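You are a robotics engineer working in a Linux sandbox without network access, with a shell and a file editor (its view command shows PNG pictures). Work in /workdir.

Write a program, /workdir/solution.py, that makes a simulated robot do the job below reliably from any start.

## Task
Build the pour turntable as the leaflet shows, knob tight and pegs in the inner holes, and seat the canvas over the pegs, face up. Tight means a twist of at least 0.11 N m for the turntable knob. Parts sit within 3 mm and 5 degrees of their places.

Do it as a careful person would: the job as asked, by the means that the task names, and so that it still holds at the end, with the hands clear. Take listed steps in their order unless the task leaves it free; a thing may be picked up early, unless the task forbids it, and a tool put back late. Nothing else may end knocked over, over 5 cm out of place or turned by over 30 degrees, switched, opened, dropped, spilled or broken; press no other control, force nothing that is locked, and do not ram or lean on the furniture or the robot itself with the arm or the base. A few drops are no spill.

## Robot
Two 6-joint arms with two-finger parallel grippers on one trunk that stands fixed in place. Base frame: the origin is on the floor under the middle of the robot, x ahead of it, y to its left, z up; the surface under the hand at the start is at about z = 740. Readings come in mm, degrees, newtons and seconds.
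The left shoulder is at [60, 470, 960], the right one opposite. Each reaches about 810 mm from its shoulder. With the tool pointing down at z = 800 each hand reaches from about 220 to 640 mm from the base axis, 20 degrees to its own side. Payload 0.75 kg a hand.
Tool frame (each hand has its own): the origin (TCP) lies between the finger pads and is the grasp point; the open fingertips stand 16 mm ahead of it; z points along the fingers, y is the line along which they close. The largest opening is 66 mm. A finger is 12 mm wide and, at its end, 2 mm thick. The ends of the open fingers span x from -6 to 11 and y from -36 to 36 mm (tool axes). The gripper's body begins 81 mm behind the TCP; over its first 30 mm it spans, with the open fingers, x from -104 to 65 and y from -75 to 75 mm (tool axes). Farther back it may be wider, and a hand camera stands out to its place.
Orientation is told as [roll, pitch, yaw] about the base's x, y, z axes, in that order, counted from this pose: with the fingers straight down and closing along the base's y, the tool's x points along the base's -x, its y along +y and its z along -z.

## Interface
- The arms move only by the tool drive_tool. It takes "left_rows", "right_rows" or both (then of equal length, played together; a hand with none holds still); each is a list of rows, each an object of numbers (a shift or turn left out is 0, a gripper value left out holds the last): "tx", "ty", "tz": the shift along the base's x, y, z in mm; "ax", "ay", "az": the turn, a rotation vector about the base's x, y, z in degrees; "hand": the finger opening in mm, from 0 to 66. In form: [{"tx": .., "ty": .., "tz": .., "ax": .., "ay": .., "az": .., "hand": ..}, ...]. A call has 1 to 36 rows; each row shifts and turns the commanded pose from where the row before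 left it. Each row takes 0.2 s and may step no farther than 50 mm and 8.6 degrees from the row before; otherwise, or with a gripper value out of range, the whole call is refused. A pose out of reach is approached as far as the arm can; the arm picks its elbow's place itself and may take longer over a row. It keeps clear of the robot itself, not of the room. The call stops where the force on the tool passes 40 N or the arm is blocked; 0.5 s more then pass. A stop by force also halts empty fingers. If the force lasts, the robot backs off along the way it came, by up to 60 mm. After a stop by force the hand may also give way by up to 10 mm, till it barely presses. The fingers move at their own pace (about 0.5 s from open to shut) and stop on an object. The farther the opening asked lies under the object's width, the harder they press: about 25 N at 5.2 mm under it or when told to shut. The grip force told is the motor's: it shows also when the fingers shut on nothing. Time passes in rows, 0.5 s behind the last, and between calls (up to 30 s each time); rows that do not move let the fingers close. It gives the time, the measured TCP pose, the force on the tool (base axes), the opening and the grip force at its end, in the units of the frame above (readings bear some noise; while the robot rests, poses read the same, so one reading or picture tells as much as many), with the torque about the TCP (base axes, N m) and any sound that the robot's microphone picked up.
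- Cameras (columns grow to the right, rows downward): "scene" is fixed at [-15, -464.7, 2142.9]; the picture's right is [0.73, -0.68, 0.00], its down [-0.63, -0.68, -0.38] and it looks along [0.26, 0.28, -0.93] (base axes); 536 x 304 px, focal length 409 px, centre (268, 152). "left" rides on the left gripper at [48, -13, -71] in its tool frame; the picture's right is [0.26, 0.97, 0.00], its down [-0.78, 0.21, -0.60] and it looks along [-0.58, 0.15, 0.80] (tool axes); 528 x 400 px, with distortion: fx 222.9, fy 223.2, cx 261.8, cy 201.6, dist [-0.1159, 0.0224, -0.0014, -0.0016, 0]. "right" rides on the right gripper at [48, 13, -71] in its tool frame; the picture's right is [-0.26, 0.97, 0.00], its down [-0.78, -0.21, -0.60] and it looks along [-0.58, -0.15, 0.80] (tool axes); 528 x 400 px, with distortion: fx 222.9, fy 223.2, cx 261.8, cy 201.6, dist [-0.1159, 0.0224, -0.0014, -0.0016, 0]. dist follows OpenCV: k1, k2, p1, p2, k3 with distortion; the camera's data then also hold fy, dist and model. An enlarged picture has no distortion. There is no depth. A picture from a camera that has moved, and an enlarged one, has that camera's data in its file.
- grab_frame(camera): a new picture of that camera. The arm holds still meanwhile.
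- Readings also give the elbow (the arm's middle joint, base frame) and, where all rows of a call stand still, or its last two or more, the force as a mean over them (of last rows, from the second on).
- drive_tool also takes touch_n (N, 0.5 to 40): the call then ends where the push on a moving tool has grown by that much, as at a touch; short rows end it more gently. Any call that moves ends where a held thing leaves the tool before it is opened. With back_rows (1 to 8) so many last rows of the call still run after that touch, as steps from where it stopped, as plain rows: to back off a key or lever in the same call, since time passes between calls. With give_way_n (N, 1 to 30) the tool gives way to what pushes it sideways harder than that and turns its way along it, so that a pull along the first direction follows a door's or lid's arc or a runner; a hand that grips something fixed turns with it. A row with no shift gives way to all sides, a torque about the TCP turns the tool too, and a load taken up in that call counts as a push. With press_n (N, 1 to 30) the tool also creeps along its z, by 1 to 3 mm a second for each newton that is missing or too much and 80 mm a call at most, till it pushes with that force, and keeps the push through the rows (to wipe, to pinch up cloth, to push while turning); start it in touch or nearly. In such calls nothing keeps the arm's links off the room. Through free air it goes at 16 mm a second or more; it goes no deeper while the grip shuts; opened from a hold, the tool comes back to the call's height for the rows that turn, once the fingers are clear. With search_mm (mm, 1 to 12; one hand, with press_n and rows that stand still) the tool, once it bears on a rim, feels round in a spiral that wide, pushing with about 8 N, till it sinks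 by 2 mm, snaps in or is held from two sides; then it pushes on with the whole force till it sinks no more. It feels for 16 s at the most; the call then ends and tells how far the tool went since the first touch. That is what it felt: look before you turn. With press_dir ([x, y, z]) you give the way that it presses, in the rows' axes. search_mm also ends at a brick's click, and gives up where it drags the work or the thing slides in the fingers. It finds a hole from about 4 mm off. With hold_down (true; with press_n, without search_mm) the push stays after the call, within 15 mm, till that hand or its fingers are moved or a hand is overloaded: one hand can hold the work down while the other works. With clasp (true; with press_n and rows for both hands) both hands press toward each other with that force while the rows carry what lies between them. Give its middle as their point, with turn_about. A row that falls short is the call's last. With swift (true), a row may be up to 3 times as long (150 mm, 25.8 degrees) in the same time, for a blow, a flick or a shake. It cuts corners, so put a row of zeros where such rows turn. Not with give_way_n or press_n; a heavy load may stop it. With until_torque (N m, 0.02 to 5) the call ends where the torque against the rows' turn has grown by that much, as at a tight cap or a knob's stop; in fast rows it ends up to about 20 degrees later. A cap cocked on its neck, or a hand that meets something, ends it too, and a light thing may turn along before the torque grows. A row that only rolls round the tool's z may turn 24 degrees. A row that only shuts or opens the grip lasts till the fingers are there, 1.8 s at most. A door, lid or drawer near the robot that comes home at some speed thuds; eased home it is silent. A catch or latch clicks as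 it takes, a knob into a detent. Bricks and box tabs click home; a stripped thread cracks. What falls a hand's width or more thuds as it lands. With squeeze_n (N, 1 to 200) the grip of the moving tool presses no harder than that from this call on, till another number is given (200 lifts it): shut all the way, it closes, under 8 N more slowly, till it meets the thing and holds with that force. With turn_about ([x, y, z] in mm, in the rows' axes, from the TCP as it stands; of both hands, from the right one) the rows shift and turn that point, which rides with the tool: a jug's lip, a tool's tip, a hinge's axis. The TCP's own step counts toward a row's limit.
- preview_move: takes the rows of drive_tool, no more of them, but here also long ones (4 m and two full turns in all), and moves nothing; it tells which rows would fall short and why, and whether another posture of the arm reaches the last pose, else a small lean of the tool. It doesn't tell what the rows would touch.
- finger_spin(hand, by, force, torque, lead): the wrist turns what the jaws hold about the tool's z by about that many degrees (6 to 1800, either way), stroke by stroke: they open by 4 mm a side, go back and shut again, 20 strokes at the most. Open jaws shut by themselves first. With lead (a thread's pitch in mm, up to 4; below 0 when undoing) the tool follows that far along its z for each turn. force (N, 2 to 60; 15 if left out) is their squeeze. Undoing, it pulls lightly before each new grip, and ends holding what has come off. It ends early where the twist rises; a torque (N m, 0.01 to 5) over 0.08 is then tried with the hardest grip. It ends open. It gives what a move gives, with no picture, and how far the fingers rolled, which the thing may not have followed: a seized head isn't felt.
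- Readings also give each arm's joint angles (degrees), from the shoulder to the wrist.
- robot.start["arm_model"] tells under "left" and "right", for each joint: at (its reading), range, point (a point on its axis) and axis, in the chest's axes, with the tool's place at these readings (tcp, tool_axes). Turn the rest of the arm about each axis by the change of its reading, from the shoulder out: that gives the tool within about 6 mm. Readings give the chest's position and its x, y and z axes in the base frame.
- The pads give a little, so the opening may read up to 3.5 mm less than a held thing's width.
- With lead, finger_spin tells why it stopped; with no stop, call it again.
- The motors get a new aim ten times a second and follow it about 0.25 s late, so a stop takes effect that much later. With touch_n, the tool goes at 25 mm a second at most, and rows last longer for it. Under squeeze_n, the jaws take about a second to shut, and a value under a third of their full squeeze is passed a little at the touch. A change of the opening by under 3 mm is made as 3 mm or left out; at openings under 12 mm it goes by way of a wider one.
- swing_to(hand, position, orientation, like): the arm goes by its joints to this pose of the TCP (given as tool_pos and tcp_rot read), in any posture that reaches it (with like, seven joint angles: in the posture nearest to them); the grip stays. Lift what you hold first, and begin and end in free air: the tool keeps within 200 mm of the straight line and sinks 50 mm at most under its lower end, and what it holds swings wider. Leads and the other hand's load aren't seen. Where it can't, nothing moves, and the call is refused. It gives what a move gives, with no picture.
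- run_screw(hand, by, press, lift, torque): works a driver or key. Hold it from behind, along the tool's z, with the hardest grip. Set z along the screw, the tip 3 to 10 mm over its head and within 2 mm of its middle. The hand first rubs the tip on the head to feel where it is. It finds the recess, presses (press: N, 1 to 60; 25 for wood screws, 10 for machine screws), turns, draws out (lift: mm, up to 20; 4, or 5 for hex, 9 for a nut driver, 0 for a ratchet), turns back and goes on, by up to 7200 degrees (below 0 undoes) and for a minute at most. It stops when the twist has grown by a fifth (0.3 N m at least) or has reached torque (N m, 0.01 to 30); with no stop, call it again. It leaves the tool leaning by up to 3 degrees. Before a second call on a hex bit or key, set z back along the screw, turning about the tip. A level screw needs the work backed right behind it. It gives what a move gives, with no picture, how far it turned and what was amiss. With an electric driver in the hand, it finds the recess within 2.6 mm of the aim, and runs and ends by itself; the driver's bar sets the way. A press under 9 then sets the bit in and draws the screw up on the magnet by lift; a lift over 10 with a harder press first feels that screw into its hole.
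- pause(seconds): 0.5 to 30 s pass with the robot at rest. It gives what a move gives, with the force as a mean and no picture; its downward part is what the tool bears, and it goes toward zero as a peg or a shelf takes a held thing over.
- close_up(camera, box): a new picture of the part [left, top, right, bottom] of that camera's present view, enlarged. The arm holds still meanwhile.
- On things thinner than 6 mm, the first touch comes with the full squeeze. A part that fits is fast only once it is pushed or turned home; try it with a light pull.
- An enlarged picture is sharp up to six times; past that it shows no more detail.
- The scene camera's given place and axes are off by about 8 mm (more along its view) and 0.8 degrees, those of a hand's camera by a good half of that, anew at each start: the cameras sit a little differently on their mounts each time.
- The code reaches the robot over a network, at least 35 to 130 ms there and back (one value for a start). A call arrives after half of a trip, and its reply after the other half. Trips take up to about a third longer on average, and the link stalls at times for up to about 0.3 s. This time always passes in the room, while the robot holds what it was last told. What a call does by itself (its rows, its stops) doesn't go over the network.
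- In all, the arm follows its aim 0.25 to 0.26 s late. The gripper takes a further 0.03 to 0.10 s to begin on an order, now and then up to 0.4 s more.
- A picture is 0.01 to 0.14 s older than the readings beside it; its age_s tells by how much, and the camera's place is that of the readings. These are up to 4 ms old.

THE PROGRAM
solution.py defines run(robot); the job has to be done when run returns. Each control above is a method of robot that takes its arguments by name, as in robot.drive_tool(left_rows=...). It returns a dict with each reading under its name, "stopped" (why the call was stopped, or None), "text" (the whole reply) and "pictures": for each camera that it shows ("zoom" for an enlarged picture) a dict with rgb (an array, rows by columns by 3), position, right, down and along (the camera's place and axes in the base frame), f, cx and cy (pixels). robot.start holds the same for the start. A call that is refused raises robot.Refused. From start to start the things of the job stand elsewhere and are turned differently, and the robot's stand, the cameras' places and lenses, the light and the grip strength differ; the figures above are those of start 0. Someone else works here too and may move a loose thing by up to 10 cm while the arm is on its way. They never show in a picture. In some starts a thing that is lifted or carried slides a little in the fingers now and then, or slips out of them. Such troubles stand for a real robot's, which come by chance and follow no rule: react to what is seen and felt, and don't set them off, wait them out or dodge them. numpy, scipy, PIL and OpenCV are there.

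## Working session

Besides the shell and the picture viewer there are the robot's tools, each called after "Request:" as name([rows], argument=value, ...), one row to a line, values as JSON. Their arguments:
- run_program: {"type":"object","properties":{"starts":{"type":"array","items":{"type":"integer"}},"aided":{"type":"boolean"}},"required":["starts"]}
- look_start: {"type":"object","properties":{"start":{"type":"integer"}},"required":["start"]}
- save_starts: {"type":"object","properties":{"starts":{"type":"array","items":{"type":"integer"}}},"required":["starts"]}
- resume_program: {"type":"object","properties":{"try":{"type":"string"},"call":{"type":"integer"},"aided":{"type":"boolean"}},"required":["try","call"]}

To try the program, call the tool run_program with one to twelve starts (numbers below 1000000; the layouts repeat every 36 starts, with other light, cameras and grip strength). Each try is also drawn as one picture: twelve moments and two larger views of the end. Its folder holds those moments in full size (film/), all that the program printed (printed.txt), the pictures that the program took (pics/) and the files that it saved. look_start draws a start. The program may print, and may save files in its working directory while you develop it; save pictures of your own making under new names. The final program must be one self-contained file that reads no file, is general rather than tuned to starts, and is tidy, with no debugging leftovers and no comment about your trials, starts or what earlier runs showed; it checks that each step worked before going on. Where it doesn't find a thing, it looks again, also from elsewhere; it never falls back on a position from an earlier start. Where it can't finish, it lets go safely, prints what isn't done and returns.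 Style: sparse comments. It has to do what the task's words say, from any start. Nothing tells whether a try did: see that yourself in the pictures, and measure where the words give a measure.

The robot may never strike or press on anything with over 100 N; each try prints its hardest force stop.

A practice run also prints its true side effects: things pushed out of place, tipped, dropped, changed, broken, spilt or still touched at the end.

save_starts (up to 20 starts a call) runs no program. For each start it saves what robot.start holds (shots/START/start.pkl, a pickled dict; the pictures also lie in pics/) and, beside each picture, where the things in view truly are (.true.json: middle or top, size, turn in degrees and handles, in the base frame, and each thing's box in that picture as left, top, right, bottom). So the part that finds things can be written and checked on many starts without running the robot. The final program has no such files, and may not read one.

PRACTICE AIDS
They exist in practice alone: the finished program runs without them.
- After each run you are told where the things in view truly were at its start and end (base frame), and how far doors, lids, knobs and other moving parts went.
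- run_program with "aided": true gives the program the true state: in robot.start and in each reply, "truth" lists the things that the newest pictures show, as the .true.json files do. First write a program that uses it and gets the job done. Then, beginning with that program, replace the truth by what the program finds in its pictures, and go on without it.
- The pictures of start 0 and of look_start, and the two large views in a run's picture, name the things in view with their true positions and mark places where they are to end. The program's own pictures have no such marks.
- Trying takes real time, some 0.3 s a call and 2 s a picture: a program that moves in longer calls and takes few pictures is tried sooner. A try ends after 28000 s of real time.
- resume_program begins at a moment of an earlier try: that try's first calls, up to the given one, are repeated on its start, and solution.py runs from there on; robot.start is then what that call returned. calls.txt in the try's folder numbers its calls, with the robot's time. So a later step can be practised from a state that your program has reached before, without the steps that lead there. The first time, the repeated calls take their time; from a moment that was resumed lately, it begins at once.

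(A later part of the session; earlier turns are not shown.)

```bash
cd /workdir && cat src/g_worker.py
```

```text
# ---------------------------------------------------------------- looking and moving about

Sight = collections.namedtuple('Sight', 'pose share q seen info')
LOOSE = ('hub', 'blue arm', 'silver arm', 'collar', 'knob', 'bearing', 'peg')


def facing(yaw, lean=0.0, cant=0.0):
    """A tool's axes: yaw about the upright, cant about the level line ahead, lean about the line of closing."""
    return turn((0, 0, yaw)) @ turn((cant, 0, 0)) @ turn((0, lean, 0)) @ DOWN


def is_lying(T):
    return tilt_of(T) > 60 * DEG


def top_toward(T):
    return np.arctan2(T[1, 2], T[0, 2])


def laid(thing, xy, yaw):
    """The pose of a thing on its side, its middle at xy and its top toward yaw."""
    _, radius, height = thing.shape.high
    return shift(*xy, TABLE + radius) @ spin(z=yaw) @ spin(y=np.pi / 2) @ spin(z=np.pi / 2) @ shift(z=-height / 2)


class Worker:
    def __init__(self, robot):
        self.robot = robot
        self.arms = self.left, self.right = Arm(robot, 'left'), Arm(robot, 'right')
        self.scene = SceneCamera(robot.start['pictures']['scene'])
        self.world = World([self.left, self.right, self.scene])
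        self.part = {kind: Thing(kind) for kind in SHAPES if kind != 'peg'}
        self.pegs = [Thing('peg') for _ in range(4)]
        self.world.things = list(self.part.values()) + self.pegs
        self.part['platform'].rest(shift(z=TABLE))
        self.margin = {arm: 55.0 for arm in self.arms}
        self.table_top, self.duds = None, []

    def room(self, arm, T, bodies, far, width=None, load=None):
        """The least distance from the hand and its load to the table and the bodies."""
        points, room = arm.cloud(width, load)
        P = apply(T, points)
        return min(clearances(bodies, P, room, far).min(), (P[:, 2] - room).min() - TABLE)

    def go(self, arm, T=None, q=None, width=None):
        """Move through free air, over whatever is in the way."""
        other = self.arms[arm is self.left]
        if q is None:
            q = arm.joints(T)
        if q is not arm.park and not other.stays:
            self.go_park(other)
        start, margin, bodies = arm.want, self.margin[arm], self.world.bodies()
        wide = max(arm.width, width or 0)
        room = lambda q: self.room(arm, arm.tool(q), bodies, margin, wide, arm.load)
        ends = [(arm.tool(end)[:3, 3], room(end) - 4) for end in (start, q)]

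        def raised(q, z):
            T = arm.tool(q)
            return q if T[2, 3] > z - 10 else arm.joints(arm.within_reach(shift(z=z - T[2, 3]) @ T))

        best = (np.inf, None)
        for z in (0, 830, 870, 910, 960, 1030, 1100):
            stops = [start, raised(start, z), raised(q, z), q]
            if z and not all(abs(stop[4]) > 8 * DEG and arm.can_take(stop) for stop in stops[1:]):
                continue
            lack = 0.0
            for a, b in zip(stops, stops[1:]):
                for t in np.linspace(0, 1, int(np.abs(b - a) @ (500, 500, 300, 200, 200, 130) / 30) + 2)[1:]:
                    posture = a + (b - a) * t
                    p = arm.tool(posture)[:3, 3]
                    lack = max(lack, min(margin, *(c + 0.15 * norm(p - e) for e, c in ends)) - room(posture))
                    if lack > best[0]:
                        break
            best = min(best, (lack, [b for a, b in zip(stops, stops[1:]) if b is not a]), key=lambda way: way[0])
            if lack <= 0:
                break
        if best[0] > margin - 6:
            raise Trouble(f'the {arm.name} hand has no clear way')
        if not arm.glide(best[1], hand=width):
            self.check_grip(arm)
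            raise Trouble(f'the {arm.name} hand was stopped: {arm.stopped}')
        if arm.adrift and room(q) > 12:
            with contextlib.suppress(self.robot.Refused):
                arm.swing(q)

    def go_park(self, arm):
        if norm(arm.want - arm.park) > 0.01:
            self.go(arm, q=arm.park)

    def check_grip(self, arm):
        if arm.held and (arm.width < arm.grip - 4 or 'left the tool' in str(arm.stopped)):
            thing, arm.held = arm.held, None
            thing.rest(self.resting(thing, thing.pose))
            raise Trouble(f'the {thing.kind} slipped out of the fingers')

    def hider(self, arm, q, thing):
        """A test of which points, in the camera's frame, lie behind the fingers or other things."""
        C, tool = arm.camera(q), arm.tool(q)
        others = [(tool, finger_shape(round(arm.width)), 1.5)]
        for other in self.world.things:
            if other.known and other is not thing:
                T = tool @ other.local if other.holder is arm else other.pose
                way, to = unit(thing.pose[:3, 3] - C[:3, 3]), T[:3, 3] - C[:3, 3]
                if norm(np.cross(way, to)) < other.shape.radius + thing.shape.radius + 30:
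                    others.append((T, other.shape, 0.7))
        others = [(inv(T) @ C, shape, grow) for T, shape, grow in others]
        return lambda P: np.any([shape.hides(M[:3, 3], apply(M, P), grow) for M, shape, grow in others], axis=0)

    def see(self, arm, thing, sigma, guesses=None, focus=None, enough=0.64):
        """Take a picture and fit the thing in it, near its supposed pose or one of the guesses."""
        guesses = guesses or [(thing.pose, sigma)]
        T, held = guesses[0][0], thing.holder is arm

        def cov_at(T, sigma):
            cov = turned_cov(T[:3, :3], sigma)
            if held:
                return turned_cov(thing.local[:3, :3], sigma)
            if thing.mark and thing.mark.views:
                cov += turned_cov(T[:3, :3], np.sqrt(np.diag(thing.mark.cov)[3:].max()) * np.array([0, 0, 0, 1, 1, 0]))
            return cov + self.world.doubt(arm, arm.q, T)

        points = np.vstack([apply(T, thing.shape.P if focus is None else focus) for T, _ in guesses])
        picture, q = arm.snap(points, 2.5 * np.sqrt(np.diag(cov_at(*guesses[0]))[3:].max()) + 3)
        if picture is None:
            return None
        C, hidden, best = arm.camera() if held else arm.camera(q), self.hider(arm, q, thing), None
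        for T, sigma in guesses:
            fit = locate(picture, thing.shape, inv(C) @ T, cov_at(T, sigma), hidden)
            if fit:
                on_edge = is_lying(T) and thing.kind != 'peg' and not held and not (thing.checked and is_lying(thing.pose))
                fit.share += -0.1 if on_edge else 0.09 * (thing.kind == 'knob')  # the knob's fluted rim never fits closely
                fit.share -= max(60 - fit.count, 0) / 100 * (thing.mark is not None and not thing.checked and len(guesses) > 1)
                if best is None or fit.share > best.share + 0.02:
                    best = fit
            if best and best.share > 0.8:
                break
        if best is None or best.share < enough:
            return None
        if not held and is_lying(C @ best.pose) and thing.kind in ('peg', 'knob'):  # its two ends look much alike
            ends = (best.pose, best.pose @ shift(z=thing.shape.high[2] + 0.4) @ spin(x=np.pi))
            fits = [locate(picture, thing.shape, T, np.diag(spread(1.5, 1.5, 1.5, 1.5) ** 2), hidden) for T in ends]
            if all(fits) and fits[1].share > fits[0].share:
                best = fits[1]
        ray = np.r_[0, 0, 0, inv(best.pose)[:3, 3]] * (0.002 + 0.2 / thing.shape.radius)
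        noise = np.diag(spread(0.2, 0.2, 0.3, 0.3) ** 2) + np.outer(ray, ray)
        info = np.linalg.solve(np.eye(6) + best.info @ noise, best.info)
        return Sight(C @ best.pose, best.share, q, best.pose, info)

    def learn(self, arm, thing, sight, anew=False):
        """Add a view of a thing on the table to all others."""
        doubt = np.diag(self.world.doubt(arm, sight.q, thing.pose) + thing.mark.cov)[3:].max()
        off = gap(thing.pose, sight.pose)
        if anew or norm(off[:3]) > 5 * DEG or norm(off[3:]) > 3 + 3 * np.sqrt(doubt) or thing.kind == 'peg':
            thing.rest(self.resting(thing, sight.pose), spread(0.2, 60, 60, 0.4))
        self.world.add_view(thing.mark, arm, sight.q, sight.seen, sight.info)
        self.world.adjust()
        thing.checked = True

    @staticmethod
    def resting(thing, T):
        """The pose made level and set down on what bears it."""
        if is_lying(T):
            return laid(thing, apply(T, (0, 0, thing.shape.high[2] / 2))[:2], top_toward(T))
        heights = {'peg': (0, 5), 'canvas': (CANVAS_REST,)}.get(thing.kind, (0,))
        return shift(*T[:2, 3], TABLE + min(heights, key=lambda z: abs(T[2, 3] - TABLE - z))) @ spin(z=yaw_of(T))

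    def see_fingers(self, arm):
        """Fit the fingers' edges, which tells where the camera sits on the hand."""
        shape = finger_edges(arm.width)
        picture, q = arm.snap(apply(arm.pose, shape.P), 12)
        picture.smooth = np.minimum(picture.smooth, 9.0)
        T = arm.pose
        J = World.slopes(arm, arm.q, T)[:, -6:]
        fit = locate(picture, shape, inv(arm.camera()) @ T, J @ np.diag(arm.sigma[-6:] ** 2) @ J.T,
                     lambda P: np.zeros(len(P), bool))
        if fit is None or fit.share < 0.55:
            return False
        noise = np.diag(spread(1, 1, 0.2, 0.4) ** 2)
        self.world.finger_views.append((arm, fit.pose, np.linalg.solve(np.eye(6) + fit.info @ noise, fit.info)))
        self.world.adjust()
        return True

    def shows(self, arm, q, thing, focus=None):
        """The share of a thing's edges that the camera would see from a posture."""
        into = inv(arm.camera(q)) @ thing.pose
        P = apply(into, thing.shape.seen_from(inv(into)[:3, 3])[0][::4] if focus is None else focus)
        return np.mean(~self.hider(arm, q, thing)(P) & (np.abs(P[:, :2]) < P[:, 2:] * (1.1, 0.85)).all(1))

    def viewpoints(self, arm, thing, distance, focus=None, slant=32):
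        """Postures, with their costs, from which the camera sees the thing well."""
        bodies, found = self.world.bodies(), []
        for yaw, lean, off in itertools.product(range(0, 360, 30), (-30, -15, 0, 18), (28, 44, 60)):
            R, sight = facing(yaw * DEG, lean * DEG), np.array([-np.sin(off * DEG), 0.1 * arm.side, np.cos(off * DEG)])
            T = pose(R, thing.middle - R @ (distance * unit(sight) + arm.mount[:3, 3]))
            q = arm.joints(T)
            cost = arm.strain(q) + ((np.arccos(-(R @ unit(sight))[2]) / DEG - slant) / 16) ** 2
            if cost < 6 and self.room(arm, T, bodies, self.margin[arm] + 1, load=arm.load) >= self.margin[arm]:
                found.append((cost + 8 * (1 - self.shows(arm, q, thing, focus)), q))
        return found

    def go_view(self, arm, thing, distance, near=None, unlike=(), **aim):
        """Go to a viewpoint near a posture and away from those that are given. False if there is none."""
        near = arm.want if near is None else near
        if not arm.held and arm.width < OPEN - 3:
            arm.fingers(OPEN)
        for distance in (distance, distance * 1.3, distance * 1.7):
            views = [(cost + 0.8 * norm(q - near) + sum(6 * np.exp(-2 * norm(q - old)) for old in unlike), q)
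                     for cost, q in self.viewpoints(arm, thing, distance, **aim)]
            if views:
                self.go(arm, q=min(views, key=lambda view: view[0])[1])
                return True
        return False

    def calibrate(self, arm, visits):
        """Look at things from several sides, and at the fingers, until the arm's errors are known."""
        good, tried = 0, []
        for thing, distance in visits * 2:
            if good >= len(visits):
                break
            views = self.viewpoints(arm, thing, distance)
            if not views:
                continue
            apart = lambda q: min([norm((q - old) * (1, 1, 1, 2, 2, 1)) for old in tried] + [2.0])
            q = min(views, key=lambda view: view[0] - 2.5 * apart(view[1]))[1]
            self.go(arm, q=q, width=OPEN)
            tried.append(q)
            sight = self.see(arm, thing, spread(0.3, 3 if thing.kind == 'canvas' else 0.1, 2, 0.5))
            if sight:
                self.learn(arm, thing, sight)
                good += 1
            if sum(view[0] is arm for view in self.world.finger_views) < 2:
                arm.fingers((24, 44)[len(tried) % 2])
                self.see_fingers(arm)
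            if not sight:
                thing.forget()
                self.search([thing])
        if good < 3 or not any(view[0] is arm for view in self.world.finger_views):
            raise Trouble(f'the {arm.name} hand camera could not be calibrated')
        self.margin[arm] = 20.0

    def scene_pictures(self):
        data = self.robot.start['pictures']['scene']
        full = np.array(data['rgb'].shape[1::-1], float)
        C = apply(inv(self.scene.camera()), [(x, y, TABLE) for x in range(170, 801, 20) for y in range(-700, 581, 20)])
        uv = C[:, :2] / C[:, 2:] * data['f'] + (data['cx'], data['cy'])
        uv = uv[((uv > 0) & (uv < full)).all(1)]
        size = full * min(data['f'] / C[:, 2].mean() / 0.62, 1)
        low, high = uv.min(0), uv.max(0)
        for corner in itertools.product(*map(np.linspace, low, high - size, np.ceil((high - low) / size / 0.97).astype(int))):
            corner = np.clip(corner, 0, full - size)
            if ((uv > corner) & (uv < corner + size)).all(1).any():
                yield Picture(self.robot.close_up(camera='scene', box=np.r_[corner, corner + size].tolist())['pictures']['zoom'])

    def read_map(self, eye, q, pictures):
        """Place the loose things, and any that are missing, where the pictures show them."""
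        camera = eye.camera(q)
        table = TableMap(pictures, camera)
        if eye is self.scene:
            self.table_top = table.seen

        def enter(thing, T):
            still_there = thing.mark is not None and norm(thing.middle[:2] - T[:2, 3]) < 9
            if not thing.known or eye is self.scene and not (still_there and thing.checked):
                thing.rest(T)
                ray = unit(inv(T @ shift(z=LOOKS.get(thing.kind, (0,))[-1] / 2))[:3, :3] @ (T[:3, 3] - camera[:3, 3]))
                info = np.zeros((6, 6))
                info[3:, 3:] = (np.eye(3) - np.outer(ray, ray)) / (2.0 if thing.kind in LOOSE + ('base',) else 5.0) ** 2
                self.world.add_view(thing.mark, eye, q, inv(camera) @ T, info)

        leaflet = self.part['leaflet']
        if leaflet.known:
            table.blank(leaflet.shape, leaflet.pose, 8, False)
        if self.part['hub'].holder is self.part['base']:
            table.masks['blue'] += table.masks['orange']
        for kind in LOOKS:
            if kind == 'hub':
                if not leaflet.known and (T := table.leaflet()) is not None:
                    enter(leaflet, T)
                    table.blank(leaflet.shape, leaflet.pose, 8, False)
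                for thing in self.world.things:
                    if thing.holder is not None and thing.known:
                        table.blank(thing.shape, thing.pose, 6)
            if kind == 'collar':
                table.blank_clutter()
            if kind != 'peg':
                thing = self.part[kind]
                if thing.holder is None and (T := table.take(kind)) is not None:
                    enter(thing, T)
        pegs = [peg for peg in self.pegs if peg.holder is None]
        spots = [T for T in (table.take('peg') for _ in range(len(pegs) + len(self.duds))) if T is not None]
        spots = [T for T in spots if all(norm(T[:2, 3] - dud) > 12 for dud in self.duds)][:len(pegs)]
        distance = lambda peg, T: norm(peg.middle[:2] - T[:2, 3]) if peg.known else 25 if eye is not self.scene else 500
        while spots:
            peg, k = min(itertools.product(pegs, range(len(spots))), key=lambda pair: distance(pair[0], spots[pair[1]]))
            enter(peg, spots.pop(k))
            pegs.remove(peg)
        self.world.adjust()
        self.place_battens()

    def place_battens(self):
        canvas = self.part['canvas']
        if canvas.mark and not self.part['battens'].checked:
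            self.part['battens'].rest(shift(*canvas.pose[:2, 3], TABLE))

    def survey(self):
        for arm in self.arms:
            self.go_park(arm)
        self.read_map(self.scene, None, list(self.scene_pictures()))

    def search(self, missing, by_hand=False):
        """Look for things with the scene camera, then with the hands from several places."""
        if not by_hand:
            self.survey()
        for arm, waist, out in ((self.right, 60, 0), (self.left, -55, 0), (self.right, 5, 0), (self.left, -10, 0),
                                (self.right, 35, 20), (self.left, -35, 20)):
            if all(thing.known for thing in missing):
                return
            if not arm.held:
                self.go(arm, q=np.array([waist, 10 + out, 80 - out, 0, 105, 0]) * DEG, width=OPEN)
                picture, q = arm.snap(np.array([(u, v, TABLE) for u in range(150, 800, 50) for v in range(-700, 600, 50)]), 0)
                self.read_map(arm, q, [picture])
        for thing in missing:
            if not thing.known:
                raise Trouble(f'the {thing.kind} is nowhere to be seen')

    def guesses(self, thing, wide):
        """Poses that a thing on the table may have, with their spreads."""
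        T, xy, bar = thing.pose, thing.middle[:2], 'arm' in thing.kind
        yaw = 3 if bar or is_lying(T) or thing.kind in ('hub', 'canvas') else 0.1
        found = [(T, spread(0.5, yaw, wide, 0.6))]
        if thing.checked and wide < 5:
            return found
        if thing.kind == 'hub':
            return [(T @ spin(z=a * DEG), spread(0.5, 12, wide, 0.6)) for a in (0, 30, 60)]
        if thing.kind == 'peg':
            found = [(shift(*xy, TABLE + 2.5), spread(1, 0.1, wide, 2.5))]
        elif is_lying(T):
            found.append((shift(*xy, TABLE) @ spin(z=yaw_of(T)), found[0][1]))
        if thing.kind in LOOSE:
            yaws = yaw_of(T) / DEG + np.array([90, 270]) if bar else np.arange(0, 360, 30)
            found += [(laid(thing, xy, a * DEG), spread(1, 3 if bar else 12, wide + 2, 0.6)) for a in yaws]
        return found

    def inspect(self, thing):
        """Make sure where a thing on the table is, and its near neighbours; look for it if it is not there."""
        tried = []
        for attempt in range(6):
            if not thing.known:
                self.search([thing], by_hand=attempt > 3)
            distance = {'base': 210, 'canvas': 260, 'hub': 190}.get(thing.kind, 200 if 'arm' in thing.kind else 160)
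            arms = sorted(self.arms, key=lambda arm: norm(thing.middle - arm.shoulder) + 60 * arm.side)
            arm = next((arm for arm in arms if not arm.held and self.go_view(arm, thing, distance, unlike=tried)), None)
            if arm:
                tried.append(arm.want)
                sight = self.see(arm, thing, None, self.guesses(thing, 6))
                if sight:
                    self.learn(arm, thing, sight, anew=thing.checked)
                    for other in self.world.standing([thing]):
                        if (other.kind in LOOSE and other.mark and not other.checked
                                and other.shape.solids and norm(apply(other.pose, other.shape.cloud) - thing.middle).min() < 75):
                            if sight := self.see(arm, other, None, self.guesses(other, 4)):
                                self.learn(arm, other, sight)
                    return
            if thing.checked or attempt % 2:
                if thing.kind == 'peg' and not thing.checked and attempt > 1:
                    self.duds.append(thing.middle[:2])
                thing.forget()
        raise Trouble(f'the {thing.kind} could not be made out')
```

```bash
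cd /workdir && cat src/f_arm.py dev/hooks.py dev/x1.py
```

```text
# ---------------------------------------------------------------- an arm

DOWN = np.diag([-1.0, 1.0, -1.0])
OPEN = 66
# How far the shoulder's command has to lead, per N m, when it sinks and when it rises.
LAG = (-0.05 * DEG, -0.33 * DEG)


class Arm:
    """Poses given to and told by an arm are true ones; q are its joint angles as they read."""

    # Joint offsets, sag per N m, and the camera's turn and shift on its mount.
    sigma = np.r_[np.full(6, 1.5 * DEG), np.array([0.001, 0.12, 0.4, 0.7, 0.7, 0.3]) * DEG, [0.5 * DEG] * 3, 4, 4, 7]

    def __init__(self, robot, name):
        self.robot, self.name, self.side = robot, name, 1 if name == 'left' else -1
        s = self.side
        self.shoulder = np.array([60.0, 470 * s, 960])
        self.mount = axes_pose((0.256 * s, 0.967, 0), (-0.776, 0.2055 * s, -0.597), (-0.5765, 0.1528 * s, 0.8028),
                               (48, -12.7 * s, -70.8))
        self.lens = robot.start['pictures'][name]
        self.errors, self.drag = np.zeros(18), 2.0
        self.held, self.grip, self.opening, self.source = None, 0.0, OPEN, None
        self.rising = self.stays = self.adrift = False
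        self.note(robot.start)
        self.restart(self.q)
        told = axes_pose(*(self.lens[key] for key in ('right', 'down', 'along', 'position')))
        off = gap(self.mount, inv(self.aim) @ told)
        self.mount = self.mount @ step(off * (np.abs(off) > spread(0.4, 0.4, 1.3, 1.3)))  # less is the readings' noise
        self.park = inverse(self.shoulder, pose(turn((0, 0, -s * 106 * DEG)) @ DOWN, (-6, s * 239, 1020)))

    def note(self, reply):
        get = lambda key: reply[f'{self.name}_{key}']
        told = pose(Rotation.from_euler('xyz', get('tcp_rot'), degrees=True).as_matrix() @ DOWN, get('tool_pos'))
        self.q = inverse(self.shoulder, told)
        self.width, self.stopped = get('width'), reply['stopped']
        self.force, self.torque = np.array(get('ft_force')), np.array(get('ft_torque'))
        if 'commanded pose is now the measured' in reply['text'] or f'{self.name} hand out of reach' in reply['text']:
            self.restart(self.q)
            self.adrift = True  # only a swing tells the commanded pose exactly again
        return reply

    def restart(self, q):
        """Take q as the commanded posture."""
        self.aim, self.want, self.bias, self.farthest = forward(self.shoulder, q)[0], q, np.zeros(6), q[1]

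    def error_at(self, q):
        return self.errors[:6] + self.errors[6:12] * weight_torques(*forward(self.shoulder, q))

    def tool(self, q):
        return forward(self.shoulder, q + self.error_at(q))[0]

    @property
    def pose(self):
        return self.tool(self.q)

    def camera(self, q=None):
        return self.tool(self.q if q is None else q) @ self.mount @ step(self.errors[12:])

    def twists(self, q):
        T, axes, places = forward(self.shoulder, q + self.error_at(q))
        joints = np.c_[axes, np.cross(places, axes)]
        return np.vstack([joints, joints * weight_torques(T, axes, places)[:, None], frame_twists(self.camera(q))])

    def joints(self, T):
        q = inverse(self.shoulder, T)
        return q - self.error_at(q)

    @staticmethod
    def can_take(q):
        return (q > LOW - SPARE).all() and (q < HIGH + 4 * DEG).all()

    def strain(self, q):
        """How awkward a posture is; infinite if the arm cannot take it."""
        if (q < LOW).any() or (q > HIGH).any() or abs(q[4]) < 12 * DEG:
            return np.inf
        a = q / DEG
        return (max(52 - a[2], 0) / 14) ** 2 + (max(30 - abs(a[4]), 0) / 12) ** 2 + (a[3] / 130) ** 2 + (a[5] / 170) ** 4

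    def within_reach(self, T):
        """The pose, drawn toward the shoulder if the elbow would be too straight."""
        w = T[:3, 3] - HAND * T[:3, 2] - self.shoulder
        reach = np.sqrt(max(586.0 ** 2 - w[2] ** 2, 1))
        return shift(*(-unit(w[:2]) * max(norm(w[:2]) - reach, 0))) @ T

    def cloud(self, width=None, held=None):
        """Points of the hand and of what it holds (a shape and its pose in the hand), and the room they need."""
        points, room = hand_points(self.side, round(self.width if width is None else width))
        if held is None:
            return points, room
        extra = apply(held[1], held[0].cloud)
        return np.vstack([points, extra]), np.r_[room, np.zeros(len(extra))]

    @property
    def load(self):
        return self.held and (self.held.shape, self.held.local)

    def play(self, path, hand=None, level=False, **options):
        """Run through joint angles, one set a row; the shoulder's command leads by its friction. False if stopped."""
        if not self.can_take(path[-1]):
            raise Trouble(f'the {self.name} hand cannot reach that far')
        rows, aim = [], self.aim
        for q in path:
            if not level and (q[1] - self.farthest) * (1 if self.rising else -1) > 0.15 * DEG:
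                self.rising = not self.rising
            self.farthest = q[1] if level else (min if self.rising else max)(self.farthest, q[1])
            command = q + self.bias
            command[1] += LAG[self.rising] * weight_torques(*forward(self.shoulder, q))[1]
            T = forward(self.shoulder, command)[0]
            rest = lambda: np.r_[T[:3, 3] - aim[:3, 3], rotvec(T[:3, :3] @ aim[:3, :3].T) / DEG]
            for n in range(int(max(norm(rest()[:3]) / 49, norm(rest()[3:]) / 8.3)) + 1, 0, -1):
                move = np.round(rest() / n, 1)  # the robot takes rows in tenths
                aim = pose(turn(move[3:] * DEG) @ aim[:3, :3], aim[:3, 3] + move[:3])
                row = dict(zip(('tx', 'ty', 'tz', 'ax', 'ay', 'az'), move.tolist()))
                rows.append((row if hand is None else dict(row, hand=float(hand)), aim, q))
        for i in range(0, len(rows), 36):
            _, self.aim, self.want = rows[i:i + 36][-1]
            self.note(self.robot.drive_tool(**{self.name + '_rows': [row[0] for row in rows[i:i + 36]]}, **options))
            if self.stopped:
                return False
        return True

    def glide(self, stops, speed=36.0, **options):
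        """Move through postures on straight lines in joint space."""
        path, q = [], self.want
        for goal in stops:
            poses = [forward(self.shoulder, q + (goal - q) * t)[0] for t in (0, 0.5, 1)]
            length = sum(max(norm(g[3:]) / speed, norm(g[:3]) / (speed * 0.22 * DEG)) for g in map(gap, poses, poses[1:]))
            t = np.linspace(0, 1, int(1.4 * length) + 3)[1:]
            path += [q + (goal - q) * s for s in t * t * (3 - 2 * t)]
            q = goal
        self.bias = np.zeros(6)
        return self.play(path + path[-1:], **options)

    def straight(self, T, pace=8.0, **options):
        """Move the tool on a straight line, that many mm a row."""
        A = self.tool(self.want)
        g = gap(A, T)
        n = int(max(norm(g[3:]) / pace, norm(g[:3]) / (pace * 0.4 * DEG))) + 2
        return self.play([self.joints(P) for P in between(A, T, n)[1:]], **options)

    def roll(self, to, pace=8.2, **options):
        """Turn the last joint alone, that many degrees a row."""
        goal = np.r_[self.want[:5], to]
        n = int(abs(to - self.want[5]) / (pace * DEG)) + 1
        return self.play(list(np.linspace(self.want, goal, n + 1)[1:]), level=True, **options)

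    def miss(self, T, point):
        """The turn and the shift that would bring a point of the tool to where it is at pose T."""
        now = self.pose
        return np.r_[rotvec(T[:3, :3] @ now[:3, :3].T), apply(T, point) - apply(now, point)]

    def creep(self, T, point, way=-UP, push=4.0, guided=0.0, pace=2.5):
        """Bring a point of the tool along a way to where it is at pose T, in short steps that make up for its drift.

        Over the last guided mm there is no steering. Gives the distance that is left if something pushes back.
        """
        left = (apply(T, point) - apply(self.tool(self.want), point)) @ way
        e, felt = self.miss(T, point), []
        self.rising = bool(self.joints(T)[1] < self.joints(shift(*(-5 * way)) @ T)[1])
        while (ahead := e[3:] @ way) > 0.6 and left > -15:
            if felt and ahead > guided:
                self.bias = self.bias + max(0.8 - 0.1 * len(felt), 0.35) * self.steer(e - np.r_[0, 0, 0, ahead * way], point, way)
            left -= np.clip(ahead, 1, pace)
            moved = self.play([self.joints(shift(*(-left * way)) @ T)], level=True)
            e = self.miss(T, point)
            felt.append(-self.force @ way)
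            if len(felt) > 4 and ahead > guided:
                self.drag = np.median(felt[:-2])
            if not moved or felt[-1] > (self.drag + push if len(felt) > 4 or ahead < guided else 20):
                break
        if left <= -15:  # the robot has cut rows short
            self.restart(self.q)
            self.adrift = True
        return e[3:] @ way

    def settle(self, T, point):
        """Steer a point of the tool sideways to where it is at pose T."""
        for _ in range(5):
            e = self.miss(T, point) * (1, 1, 1, 1, 1, 0)
            if norm(e[3:]) < 0.8:
                break
            self.bias = self.bias + 0.7 * self.steer(e, point, -UP)
            self.play([self.want], level=True)

    def press(self, point, force):
        self.creep(shift(z=-25) @ self.tool(self.want), point, push=force, guided=100, pace=1.5)

    def ease(self):
        """Take back a downward push."""
        for _ in range(4):
            if self.force[2] > self.drag + 3:
                self.play([self.joints(shift(z=(self.force[2] - self.drag) / 3) @ self.tool(self.want))], level=True)

    def rub(self, point, sizes):
        """Rub a point that presses down on a rim to and fro in a star. True as soon as it has sunk."""
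        home, start = self.want, apply(self.pose, point)
        bearing = np.arctan2(*(start - self.shoulder)[1::-1])
        for k, sign in itertools.product(range(len(sizes)), (1, -1)):
            ease = np.clip((self.force[2] - self.drag - 4) / 3, -0.8, 2)
            home = self.joints(shift(z=ease) @ self.tool(home))
            goal = home + self.steer(np.r_[0, 0, 0, sign * sizes[k] * turn((0, 0, bearing + k * 111 * DEG))[:, 0]], point, 0 * UP)
            self.play(list(np.linspace(self.want, goal, int(2 * sizes[k]) + 1)[1:]), level=True)
            if apply(self.pose, point)[2] < start[2] - 1.3:
                return True
        return False

    def steer(self, e, point, way):
        """A change of the joints that takes out an error, mostly with the waist and wrist, which have the least friction."""
        now, axes, places = forward(self.shoulder, self.q + self.error_at(self.q))
        lever = 60 if self.held and self.held.kind == 'canvas' else 16
        weight = np.diag([5.0 * lever] * 3 + [5.0] * 3)
        weight[3:, 3:] -= 4.2 * np.outer(way, way)
        free = np.array([1, 0.3, 0.4, 0.5, 1, 1]) * DEG
        J = weight @ np.c_[axes, np.cross(axes, apply(now, point) - places)].T * free
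        return free * np.linalg.solve(J.T @ J + np.eye(6), J.T @ weight @ e)

    def fingers(self, width, **options):
        self.note(self.robot.drive_tool(**{self.name + '_rows': [{'hand': float(width)}]}, **options))
        return self.width

    def swing(self, q):
        """Let the robot itself go to a posture."""
        T = forward(self.shoulder, q)[0]
        like = np.insert(q * (-self.side, 1, 1, -self.side, 1, -self.side) / DEG, 2, 0)
        self.note(self.robot.swing_to(hand=self.name, position=T[:3, 3].tolist(), like=like.tolist(),
                                      orientation=Rotation.from_matrix(T[:3, :3] @ DOWN).as_euler('xyz', True).tolist()))
        if not self.stopped:
            self.restart(q)
            self.adrift = False

    def snap(self, points, margin):
        """An enlarged picture of the points, or None if they are out of view, and the joint angles at that time."""
        lens, C = self.lens, apply(inv(self.camera()), points)
        x = C[:, :2] / np.maximum(C[:, 2:], 1)
        size = np.array(lens['rgb'].shape[1::-1], float)
        r2 = np.minimum((x * x).sum(1, keepdims=True), 3)
        uv = x * (1 + lens['dist'][0] * r2 + lens['dist'][1] * r2 ** 2) * lens['f'] + (lens['cx'], lens['cy'])
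        uv = uv[((uv > 0) & (uv < size)).all(1)]
        if len(uv) < 3:
            return None, self.q
        margin = margin * lens['f'] / np.median(C[:, 2]) + 4
        box = size * np.clip(((np.ptp(uv, axis=0) + 2 * margin) / size).max(), 0.17, 1)
        corner = np.clip((uv.min(0) + uv.max(0) - box) / 2, 0, size - box)
        picture = Picture(self.robot.close_up(camera=self.name, box=np.r_[corner, corner + box].tolist())['pictures']['zoom'])
        return picture, inverse(self.shoulder, picture.told @ inv(self.mount))


# ================================================================ dev hooks
import pickle as _pk, time as _time, traceback as _tb, os as _os
np.set_printoptions(precision=1, suppress=True, linewidth=200)
_NM = {'base': 'turntable base', 'bearing': 'thrust bearing', 'hub': 'turntable hub', 'blue arm': 'blue turntable arm', 'silver arm': 'silver turntable arm',
       'collar': 'brass collar', 'peg': 'canvas peg', 'canvas': 'class canvas', 'knob': 'turntable knob'}
_H = {'base': 50, 'bearing': 6, 'hub': 16.5, 'blue arm': 6, 'silver arm': 6, 'collar': 6, 'peg': 22, 'canvas': 8.5, 'knob': 7}
_S = dict(n=0, truth=[], f=None, depth=0, pic=None, k=0, clock=0, fits=[], t0=_time.time(), job=None, last=None)
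def _log(*a):
    _S['f'].write(f"{_S['n']:4d} " + ' ' * _S['depth'] + ' '.join(str(x) for x in a) + '\n'); _S['f'].flush()
def _err(kind, T):
    c = [t for t in _S['truth'] if t['name'] == _NM.get(kind)]
    if not c: return ''
    m = apply(T, (0, 0, _H[kind])); t = min(c, key=lambda t: norm(m - t['centre']))
    per = 180 if 'arm' in kind else 90 if kind in ('hub', 'canvas') else 0
    return f"err {m - t['centre']}" + (f" yaw {wrap(yaw_of(T) / DEG - t['yaw'], per):.1f}" if per else '') + f" tilt {tilt_of(T) / DEG:.1f}/{t['tilt']}"
class _Robot:
    def __init__(s, r): s._r = r; s.start = r.start; s.Refused = r.Refused; _S['truth'] = r.start.get('truth', [])
    def __getattr__(s, name):
        f = getattr(s._r, name)
        def call(**k):
            t0 = _time.time()
            try: r = f(**k); _S['in'] = _S.get('in', 0) + _time.time() - t0
            except s._r.Refused as e: _log('REFUSED', name, e); raise
            _S['n'] += 1; _S['clock'] = r.get('clock', _S['clock']); _S['last'] = r
            if r.get('truth'): _S['truth'] = r['truth']
            if r.get('stopped'): _log('STOPPED', r['stopped'])
            extra = [l for l in r['text'].split('\n') if any(w in l.lower() for w in ('sound', 'heard', 'thud', 'click', 'short', 'left the', 'slip'))]
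            if extra or name == 'finger_spin': _log('TEXT', extra if name != 'finger_spin' else [l for l in r['text'].split('\n') if not l.startswith(('left_', 'right_', 'chest', 'truth'))][:6])
            return r
        return call
def _wrap(cls, name, after=None, before=None):
    f = getattr(cls, name)
    def g(s, *a, **k):
        if before: _log(name, before(s, *a, **k)); _S['depth'] += 1
        try: r = f(s, *a, **k)
        except Trouble as e:
            if not getattr(e, 'seen', 0): _log('TROUBLE', e); e.seen = 1
            raise
        finally: _S['depth'] -= bool(before)
        if after:
            t = after(s, r, *a, **k)
            if t: _log(name, t)
        return r
    setattr(cls, name, g)
_locate = locate
def locate(picture, shape, expected, cov, hidden):
    fit = _locate(picture, shape, expected, cov, hidden); _S['fits'].append((picture, shape, expected, cov, hidden, fit)); return fit
def _overlay(kind):
    fits, _S['fits'] = _S['fits'], []
    if not fits: return 'no picture'
    picture, shape, expected, cov, hidden, fit = max(fits, key=lambda f: f[5].share if f[5] else -1)
    im = cv2.resize(picture.rgb[..., ::-1], None, fx=1.5, fy=1.5, interpolation=cv2.INTER_CUBIC); keep = None
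    for T, col in ((expected, (0, 0, 255)),) + (((fit.pose, (0, 255, 0)),) if fit else ()):
        P = apply(T, shape.seen_from(inv(T)[:3, 3])[0]); hid = hidden(P); uv = (picture.project(P[~hid]) + .5) * 1.5 - .5
        for u, v in uv[::1 if col[1] else 3]: cv2.circle(im, (int(np.clip(u, -99, 9999) * 16), int(np.clip(v, -99, 9999) * 16)), 12, col, -1, cv2.LINE_AA, 4)
    _os.makedirs('ov', exist_ok=True); nm = f"ov/{_S['n']:04d}_{kind.replace(' ', '')}"
    cv2.imwrite(nm + '.jpg', im)
    T = fit.pose if fit else expected; P = shape.edges_from(inv(T)[:3, 3])[0]
    _pk.dump(dict(rgb=picture.rgb, f=picture.f, centre=picture.centre, expected=expected, cov=cov, pose=fit and fit.pose, share=fit and fit.share, kind=kind,
                  hiders=getattr(hidden, 'others', None)), open(nm + '.pkl', 'wb'))
    return f"share {fit.share:.2f} n {fit.count} d {norm(fit.pose[:3, 3]):.0f} off {norm(gap(expected, fit.pose)[3:]):.1f}" if fit else 'no fit'
_hider = Worker.hider
def _hider2(s, arm, q, thing):
    h = _hider(s, arm, q, thing); o = h.__closure__[0].cell_contents
    names = {id(v): k for k, v in SHAPES.items()}
    h.others = [(M, names.get(id(sh), round(arm.width)), g) for M, sh, g in o]; return h
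Worker.hider = _hider2
_wrap(Worker, 'see', lambda s, r, arm, thing, *a, **k: f"{arm.name[0]} {thing.kind} {_overlay(thing.kind)} " + (_err(thing.kind, r.pose) if r else 'FAILED') +
      (f" moved {gap(thing.local, inv(arm.pose) @ r.pose) * (57.3, 57.3, 57.3, 1, 1, 1)}" if r and thing.holder is arm else ''))
_wrap(Worker, 'see_fingers', lambda s, r, arm: f"{_overlay('fingers')} cam {arm.errors[12:] * (57.3, 57.3, 57.3, 1, 1, 1)}")
_wrap(Worker, 'learn', lambda s, r, arm, thing, *a, **k: f"{thing.kind} {thing.pose[:3, 3]} {_err(thing.kind, thing.pose)}")
_wrap(Worker, 'calibrate', lambda s, r, arm, *a: f"{arm.name} dq {arm.errors[:6] / DEG} sag {(arm.errors[6:12] / DEG).round(2).tolist()}", lambda s, arm, *a: arm.name)
_wrap(Worker, 'read_map', lambda s, r, *a: ' '.join(f"{t.kind[:4]}{t.middle[:2].round().astype(int).tolist() if t.known else '?'}" for t in s.world.things if t.kind not in ('platform', 'battens') and t.holder is None))
_wrap(Worker, 'inspect', None, lambda s, t: t.kind)
_lean = lambda T: np.degrees(np.arccos(-T[2, 2]))
_wrap(Handler, 'plan', lambda s, r, thing, *a, **k: f"{thing.kind} " + (f"{r.arm.name} cost {r.cost:.1f} lean {_lean(r.tool):.0f} open {r.opening} q {(r.arm.joints(r.tool) / DEG).round()} -> {r.goal[:3, 3].round()} q {(r.arm.joints(r.goal @ inv(thing.pose) @ r.tool) / DEG).round()}" if r else 'none'))
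_wrap(Handler, 'take', lambda s, r, thing, hold: f"width {hold.arm.width}")
_wrap(Handler, 'push', None, lambda s, t, h: f'{t.kind} {h.cost:.1f} {h.goal[:3, 3]}')
_wrap(Handler, 'move_aside', None, lambda s, t, *a: t.kind)
_note = Arm.note
def _note2(s, reply):
    aim = getattr(s, 'aim', None); r = _note(s, reply)
    if aim is not None: _S.setdefault('joints', []).append((_S['n'], s.side, inverse(s.shoulder, aim), s.q, s.want, s.force, _S['clock'], s.held and s.held.kind))
    return r
Arm.note = _note2
_creep = Arm.creep
def _creep2(s, T, point, way=-UP, **k):
    t = []; play = s.play
    def play2(*a, **kk):
        r = play(*a, **kk); e = s.miss(T, point); ah = e[3:] @ way
        t.append((ah, norm(e[3:] - ah * way), -s.force @ way, norm(s.force - (s.force @ way) * way), norm(e[:3]) / DEG)); return r
    s.play = play2
    try: r = _creep(s, T, point, way, **k)
    finally: del s.play
    if t:
        t = np.array(t); g = k.get('guided', 0); i = max(np.searchsorted(-t[:, 0], -g) - 1, 0); f = lambda v: ' '.join(f'{x:.1f}' for x in v)
        _log(f"creep -> {r:.1f} n {len(t)} entry: lat {f(t[max(i - 2, 0):i + 1, 1])} ang {t[i, 4]:.1f} F0 {np.median(t[:i + 1, 2]):.1f} after: maxlat {t[i:, 1].max():.1f} maxFxy {t[i:, 3].max():.1f} maxF {t[i:-2, 2].max(initial=0):.1f} end F {f(t[-3:, 2])}")
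        _S.setdefault('creeps', []).append((_S['n'], t))
    return r
Arm.creep = _creep2
_rub = Arm.rub
def _rub2(s, point, *a, **k):
    t = []; play = s.play; p0 = apply(s.pose, point)
    def play2(*a, **kk):
        r = play(*a, **kk); d = apply(s.pose, point) - p0; t.append(f'({d[0]:.1f},{d[1]:.1f},{d[2]:.1f}|{s.force[2]:.0f})'); return r
    s.play = play2
    try: r = _rub(s, point, *a, **k)
    finally: del s.play
    _log('rub', r, ' '.join(t)); return r
Arm.rub = _rub2
_wrap(Job, 'attempt', None, lambda s, step, *a, **k: f"{getattr(step, '__name__', None) or step.args} t={_S['clock']:.0f} real={_time.time() - _S['t0']:.0f}")
_wrap(Job, 'set_peg', None, lambda s, peg: _save(s) or '')
_wrap(Job, 'measure_seat', lambda s, r: f"{r[:3, 3]} {yaw_of(r) / DEG:.1f} {tr('blue arm', 'peg')}")
_is_seated = is_seated
def is_seated(T, goal, within):
    r = _is_seated(T, goal, within); _log('seated', r, gap(goal, T) * (57.3, 57.3, 57.3, 1, 1, 1), tr('canvas', 'base')); return r
_wrap(Arm, 'swing', lambda s, r, q: s.name)
_wrap(Job, 'base_spot', lambda s, r: f"{s.part['base'].pose[:2, 3]} -> {r[0]} {[t.kind for t in r[1]]}")
_wrap(Job, 'twist', lambda s, r, arm: f"{r} q6 {arm.q[5] / DEG:.0f} Tz {arm.torque[2]} F {arm.force} {tr('knob', 'base')}")
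_wrap(Job, 'turn_table', None, lambda s, a: a / DEG)
_init = Job.__init__
_pk_Hold = Hold
def _init2(s, robot): _init(s, robot); _S['job'] = s
Job.__init__ = _init2
import io as _io, base64 as _b64, zlib as _zl
def _save(job):
    class P(_pk.Pickler):
        def persistent_id(s, o):
            if o is job.robot: return 'robot'
            if isinstance(o, type) and globals().get(o.__name__) is o: return 'g:' + o.__name__
            if isinstance(o, Shape): return 's:' + next(k for k, v in SHAPES.items() if v is o)
    slim = lambda p: dict(p, rgb=np.zeros(p['rgb'].shape, np.uint8))
    for arm in job.arms: arm.lens = slim(arm.lens)
    f = _io.BytesIO(); P(f).dump((job, {k: slim(p) for k, p in job.robot.start['pictures'].items()}, _S['n']))
    open(f"state_{_S['n']:04d}.bin", 'wb').write(_zl.compress(f.getvalue()))
def _load(robot, data):
    class U(_pk.Unpickler):
        def persistent_load(s, i): return robot if i == 'robot' else globals()[i[2:]] if i[0] == 'g' else SHAPES[i[2:]]
    job, pictures, _S['n'] = U(_io.BytesIO(_zl.decompress(data))).load()
    robot.start = dict(robot.start, pictures=pictures); _S['job'] = job
    for a in job.arms: a.__dict__.setdefault('adrift', True); a.__dict__.setdefault('source', None)
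    for t in job.world.things: t.__dict__.setdefault('doubtful', False); t.__dict__.setdefault('bad_holds', [])
    return job
def resumed(robot):
    start = robot.start
    off = lambda job: sum(norm(forward(a.shoulder, a.q)[0][:3, 3] - start[a.name + '_tool_pos']) for a in job.arms)
    job = _load(robot, _b64.b64decode(min(_STATES, key=lambda s: off(_load(robot, _b64.b64decode(s))))))
    _log('resumed', off(job)); return job
_attempt = Job.attempt
def _attempt2(s, *a, **k):
    _save(s)
    try: return _attempt(s, *a, **k)
    except Trouble: raise
    except Exception as e: _log('CRASH', repr(e), [(f.name, f.lineno) for f in _tb.extract_tb(e.__traceback__) if f.name != 'g']); raise
Job.attempt = _attempt2
def shot(arm, name, P=None, margin=25):
    pic, _ = arm.snap(apply(arm.pose, [(0, 0, 10), (10, 20, 16), (-10, -20, 16)]) if P is None else P, margin)
    if pic: cv2.imwrite(f"x_{_S['n']:04d}_{name}.jpg", pic.rgb[..., ::-1])
def tr(*names): return [(t['centre'], t['yaw'], t['tilt']) for name in names for t in _S['truth'] if t['name'] == _NM[name]]
_run = run
def run(robot):
    _S.update(n=0, depth=0, t0=_time.time(), f=open('log.txt', 'w'))
    try: globals().get('experiment', _run)(_Robot(robot))
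    except Exception as e: _log('CRASH', repr(e), [(f.name, f.lineno) for f in _tb.extract_tb(e.__traceback__) if f.name != 'g']); print(repr(e)[:200])
    if _S['job']: _save(_S['job'])
    _pk.dump(_S.pop('joints', 0), open('joints.pkl', 'wb')); _pk.dump(_S.pop('creeps', 0), open('creeps.pkl', 'wb'))
    _log('END', f"t={_S['clock']:.0f} real={_time.time() - _S['t0']:.0f} in calls {_S['in']:.0f}")
def experiment(robot):
    job = resumed(robot)
    job.attempt(job.set_pegs, 12); job.attempt(job.seat_canvas, 6); job.finish()
```

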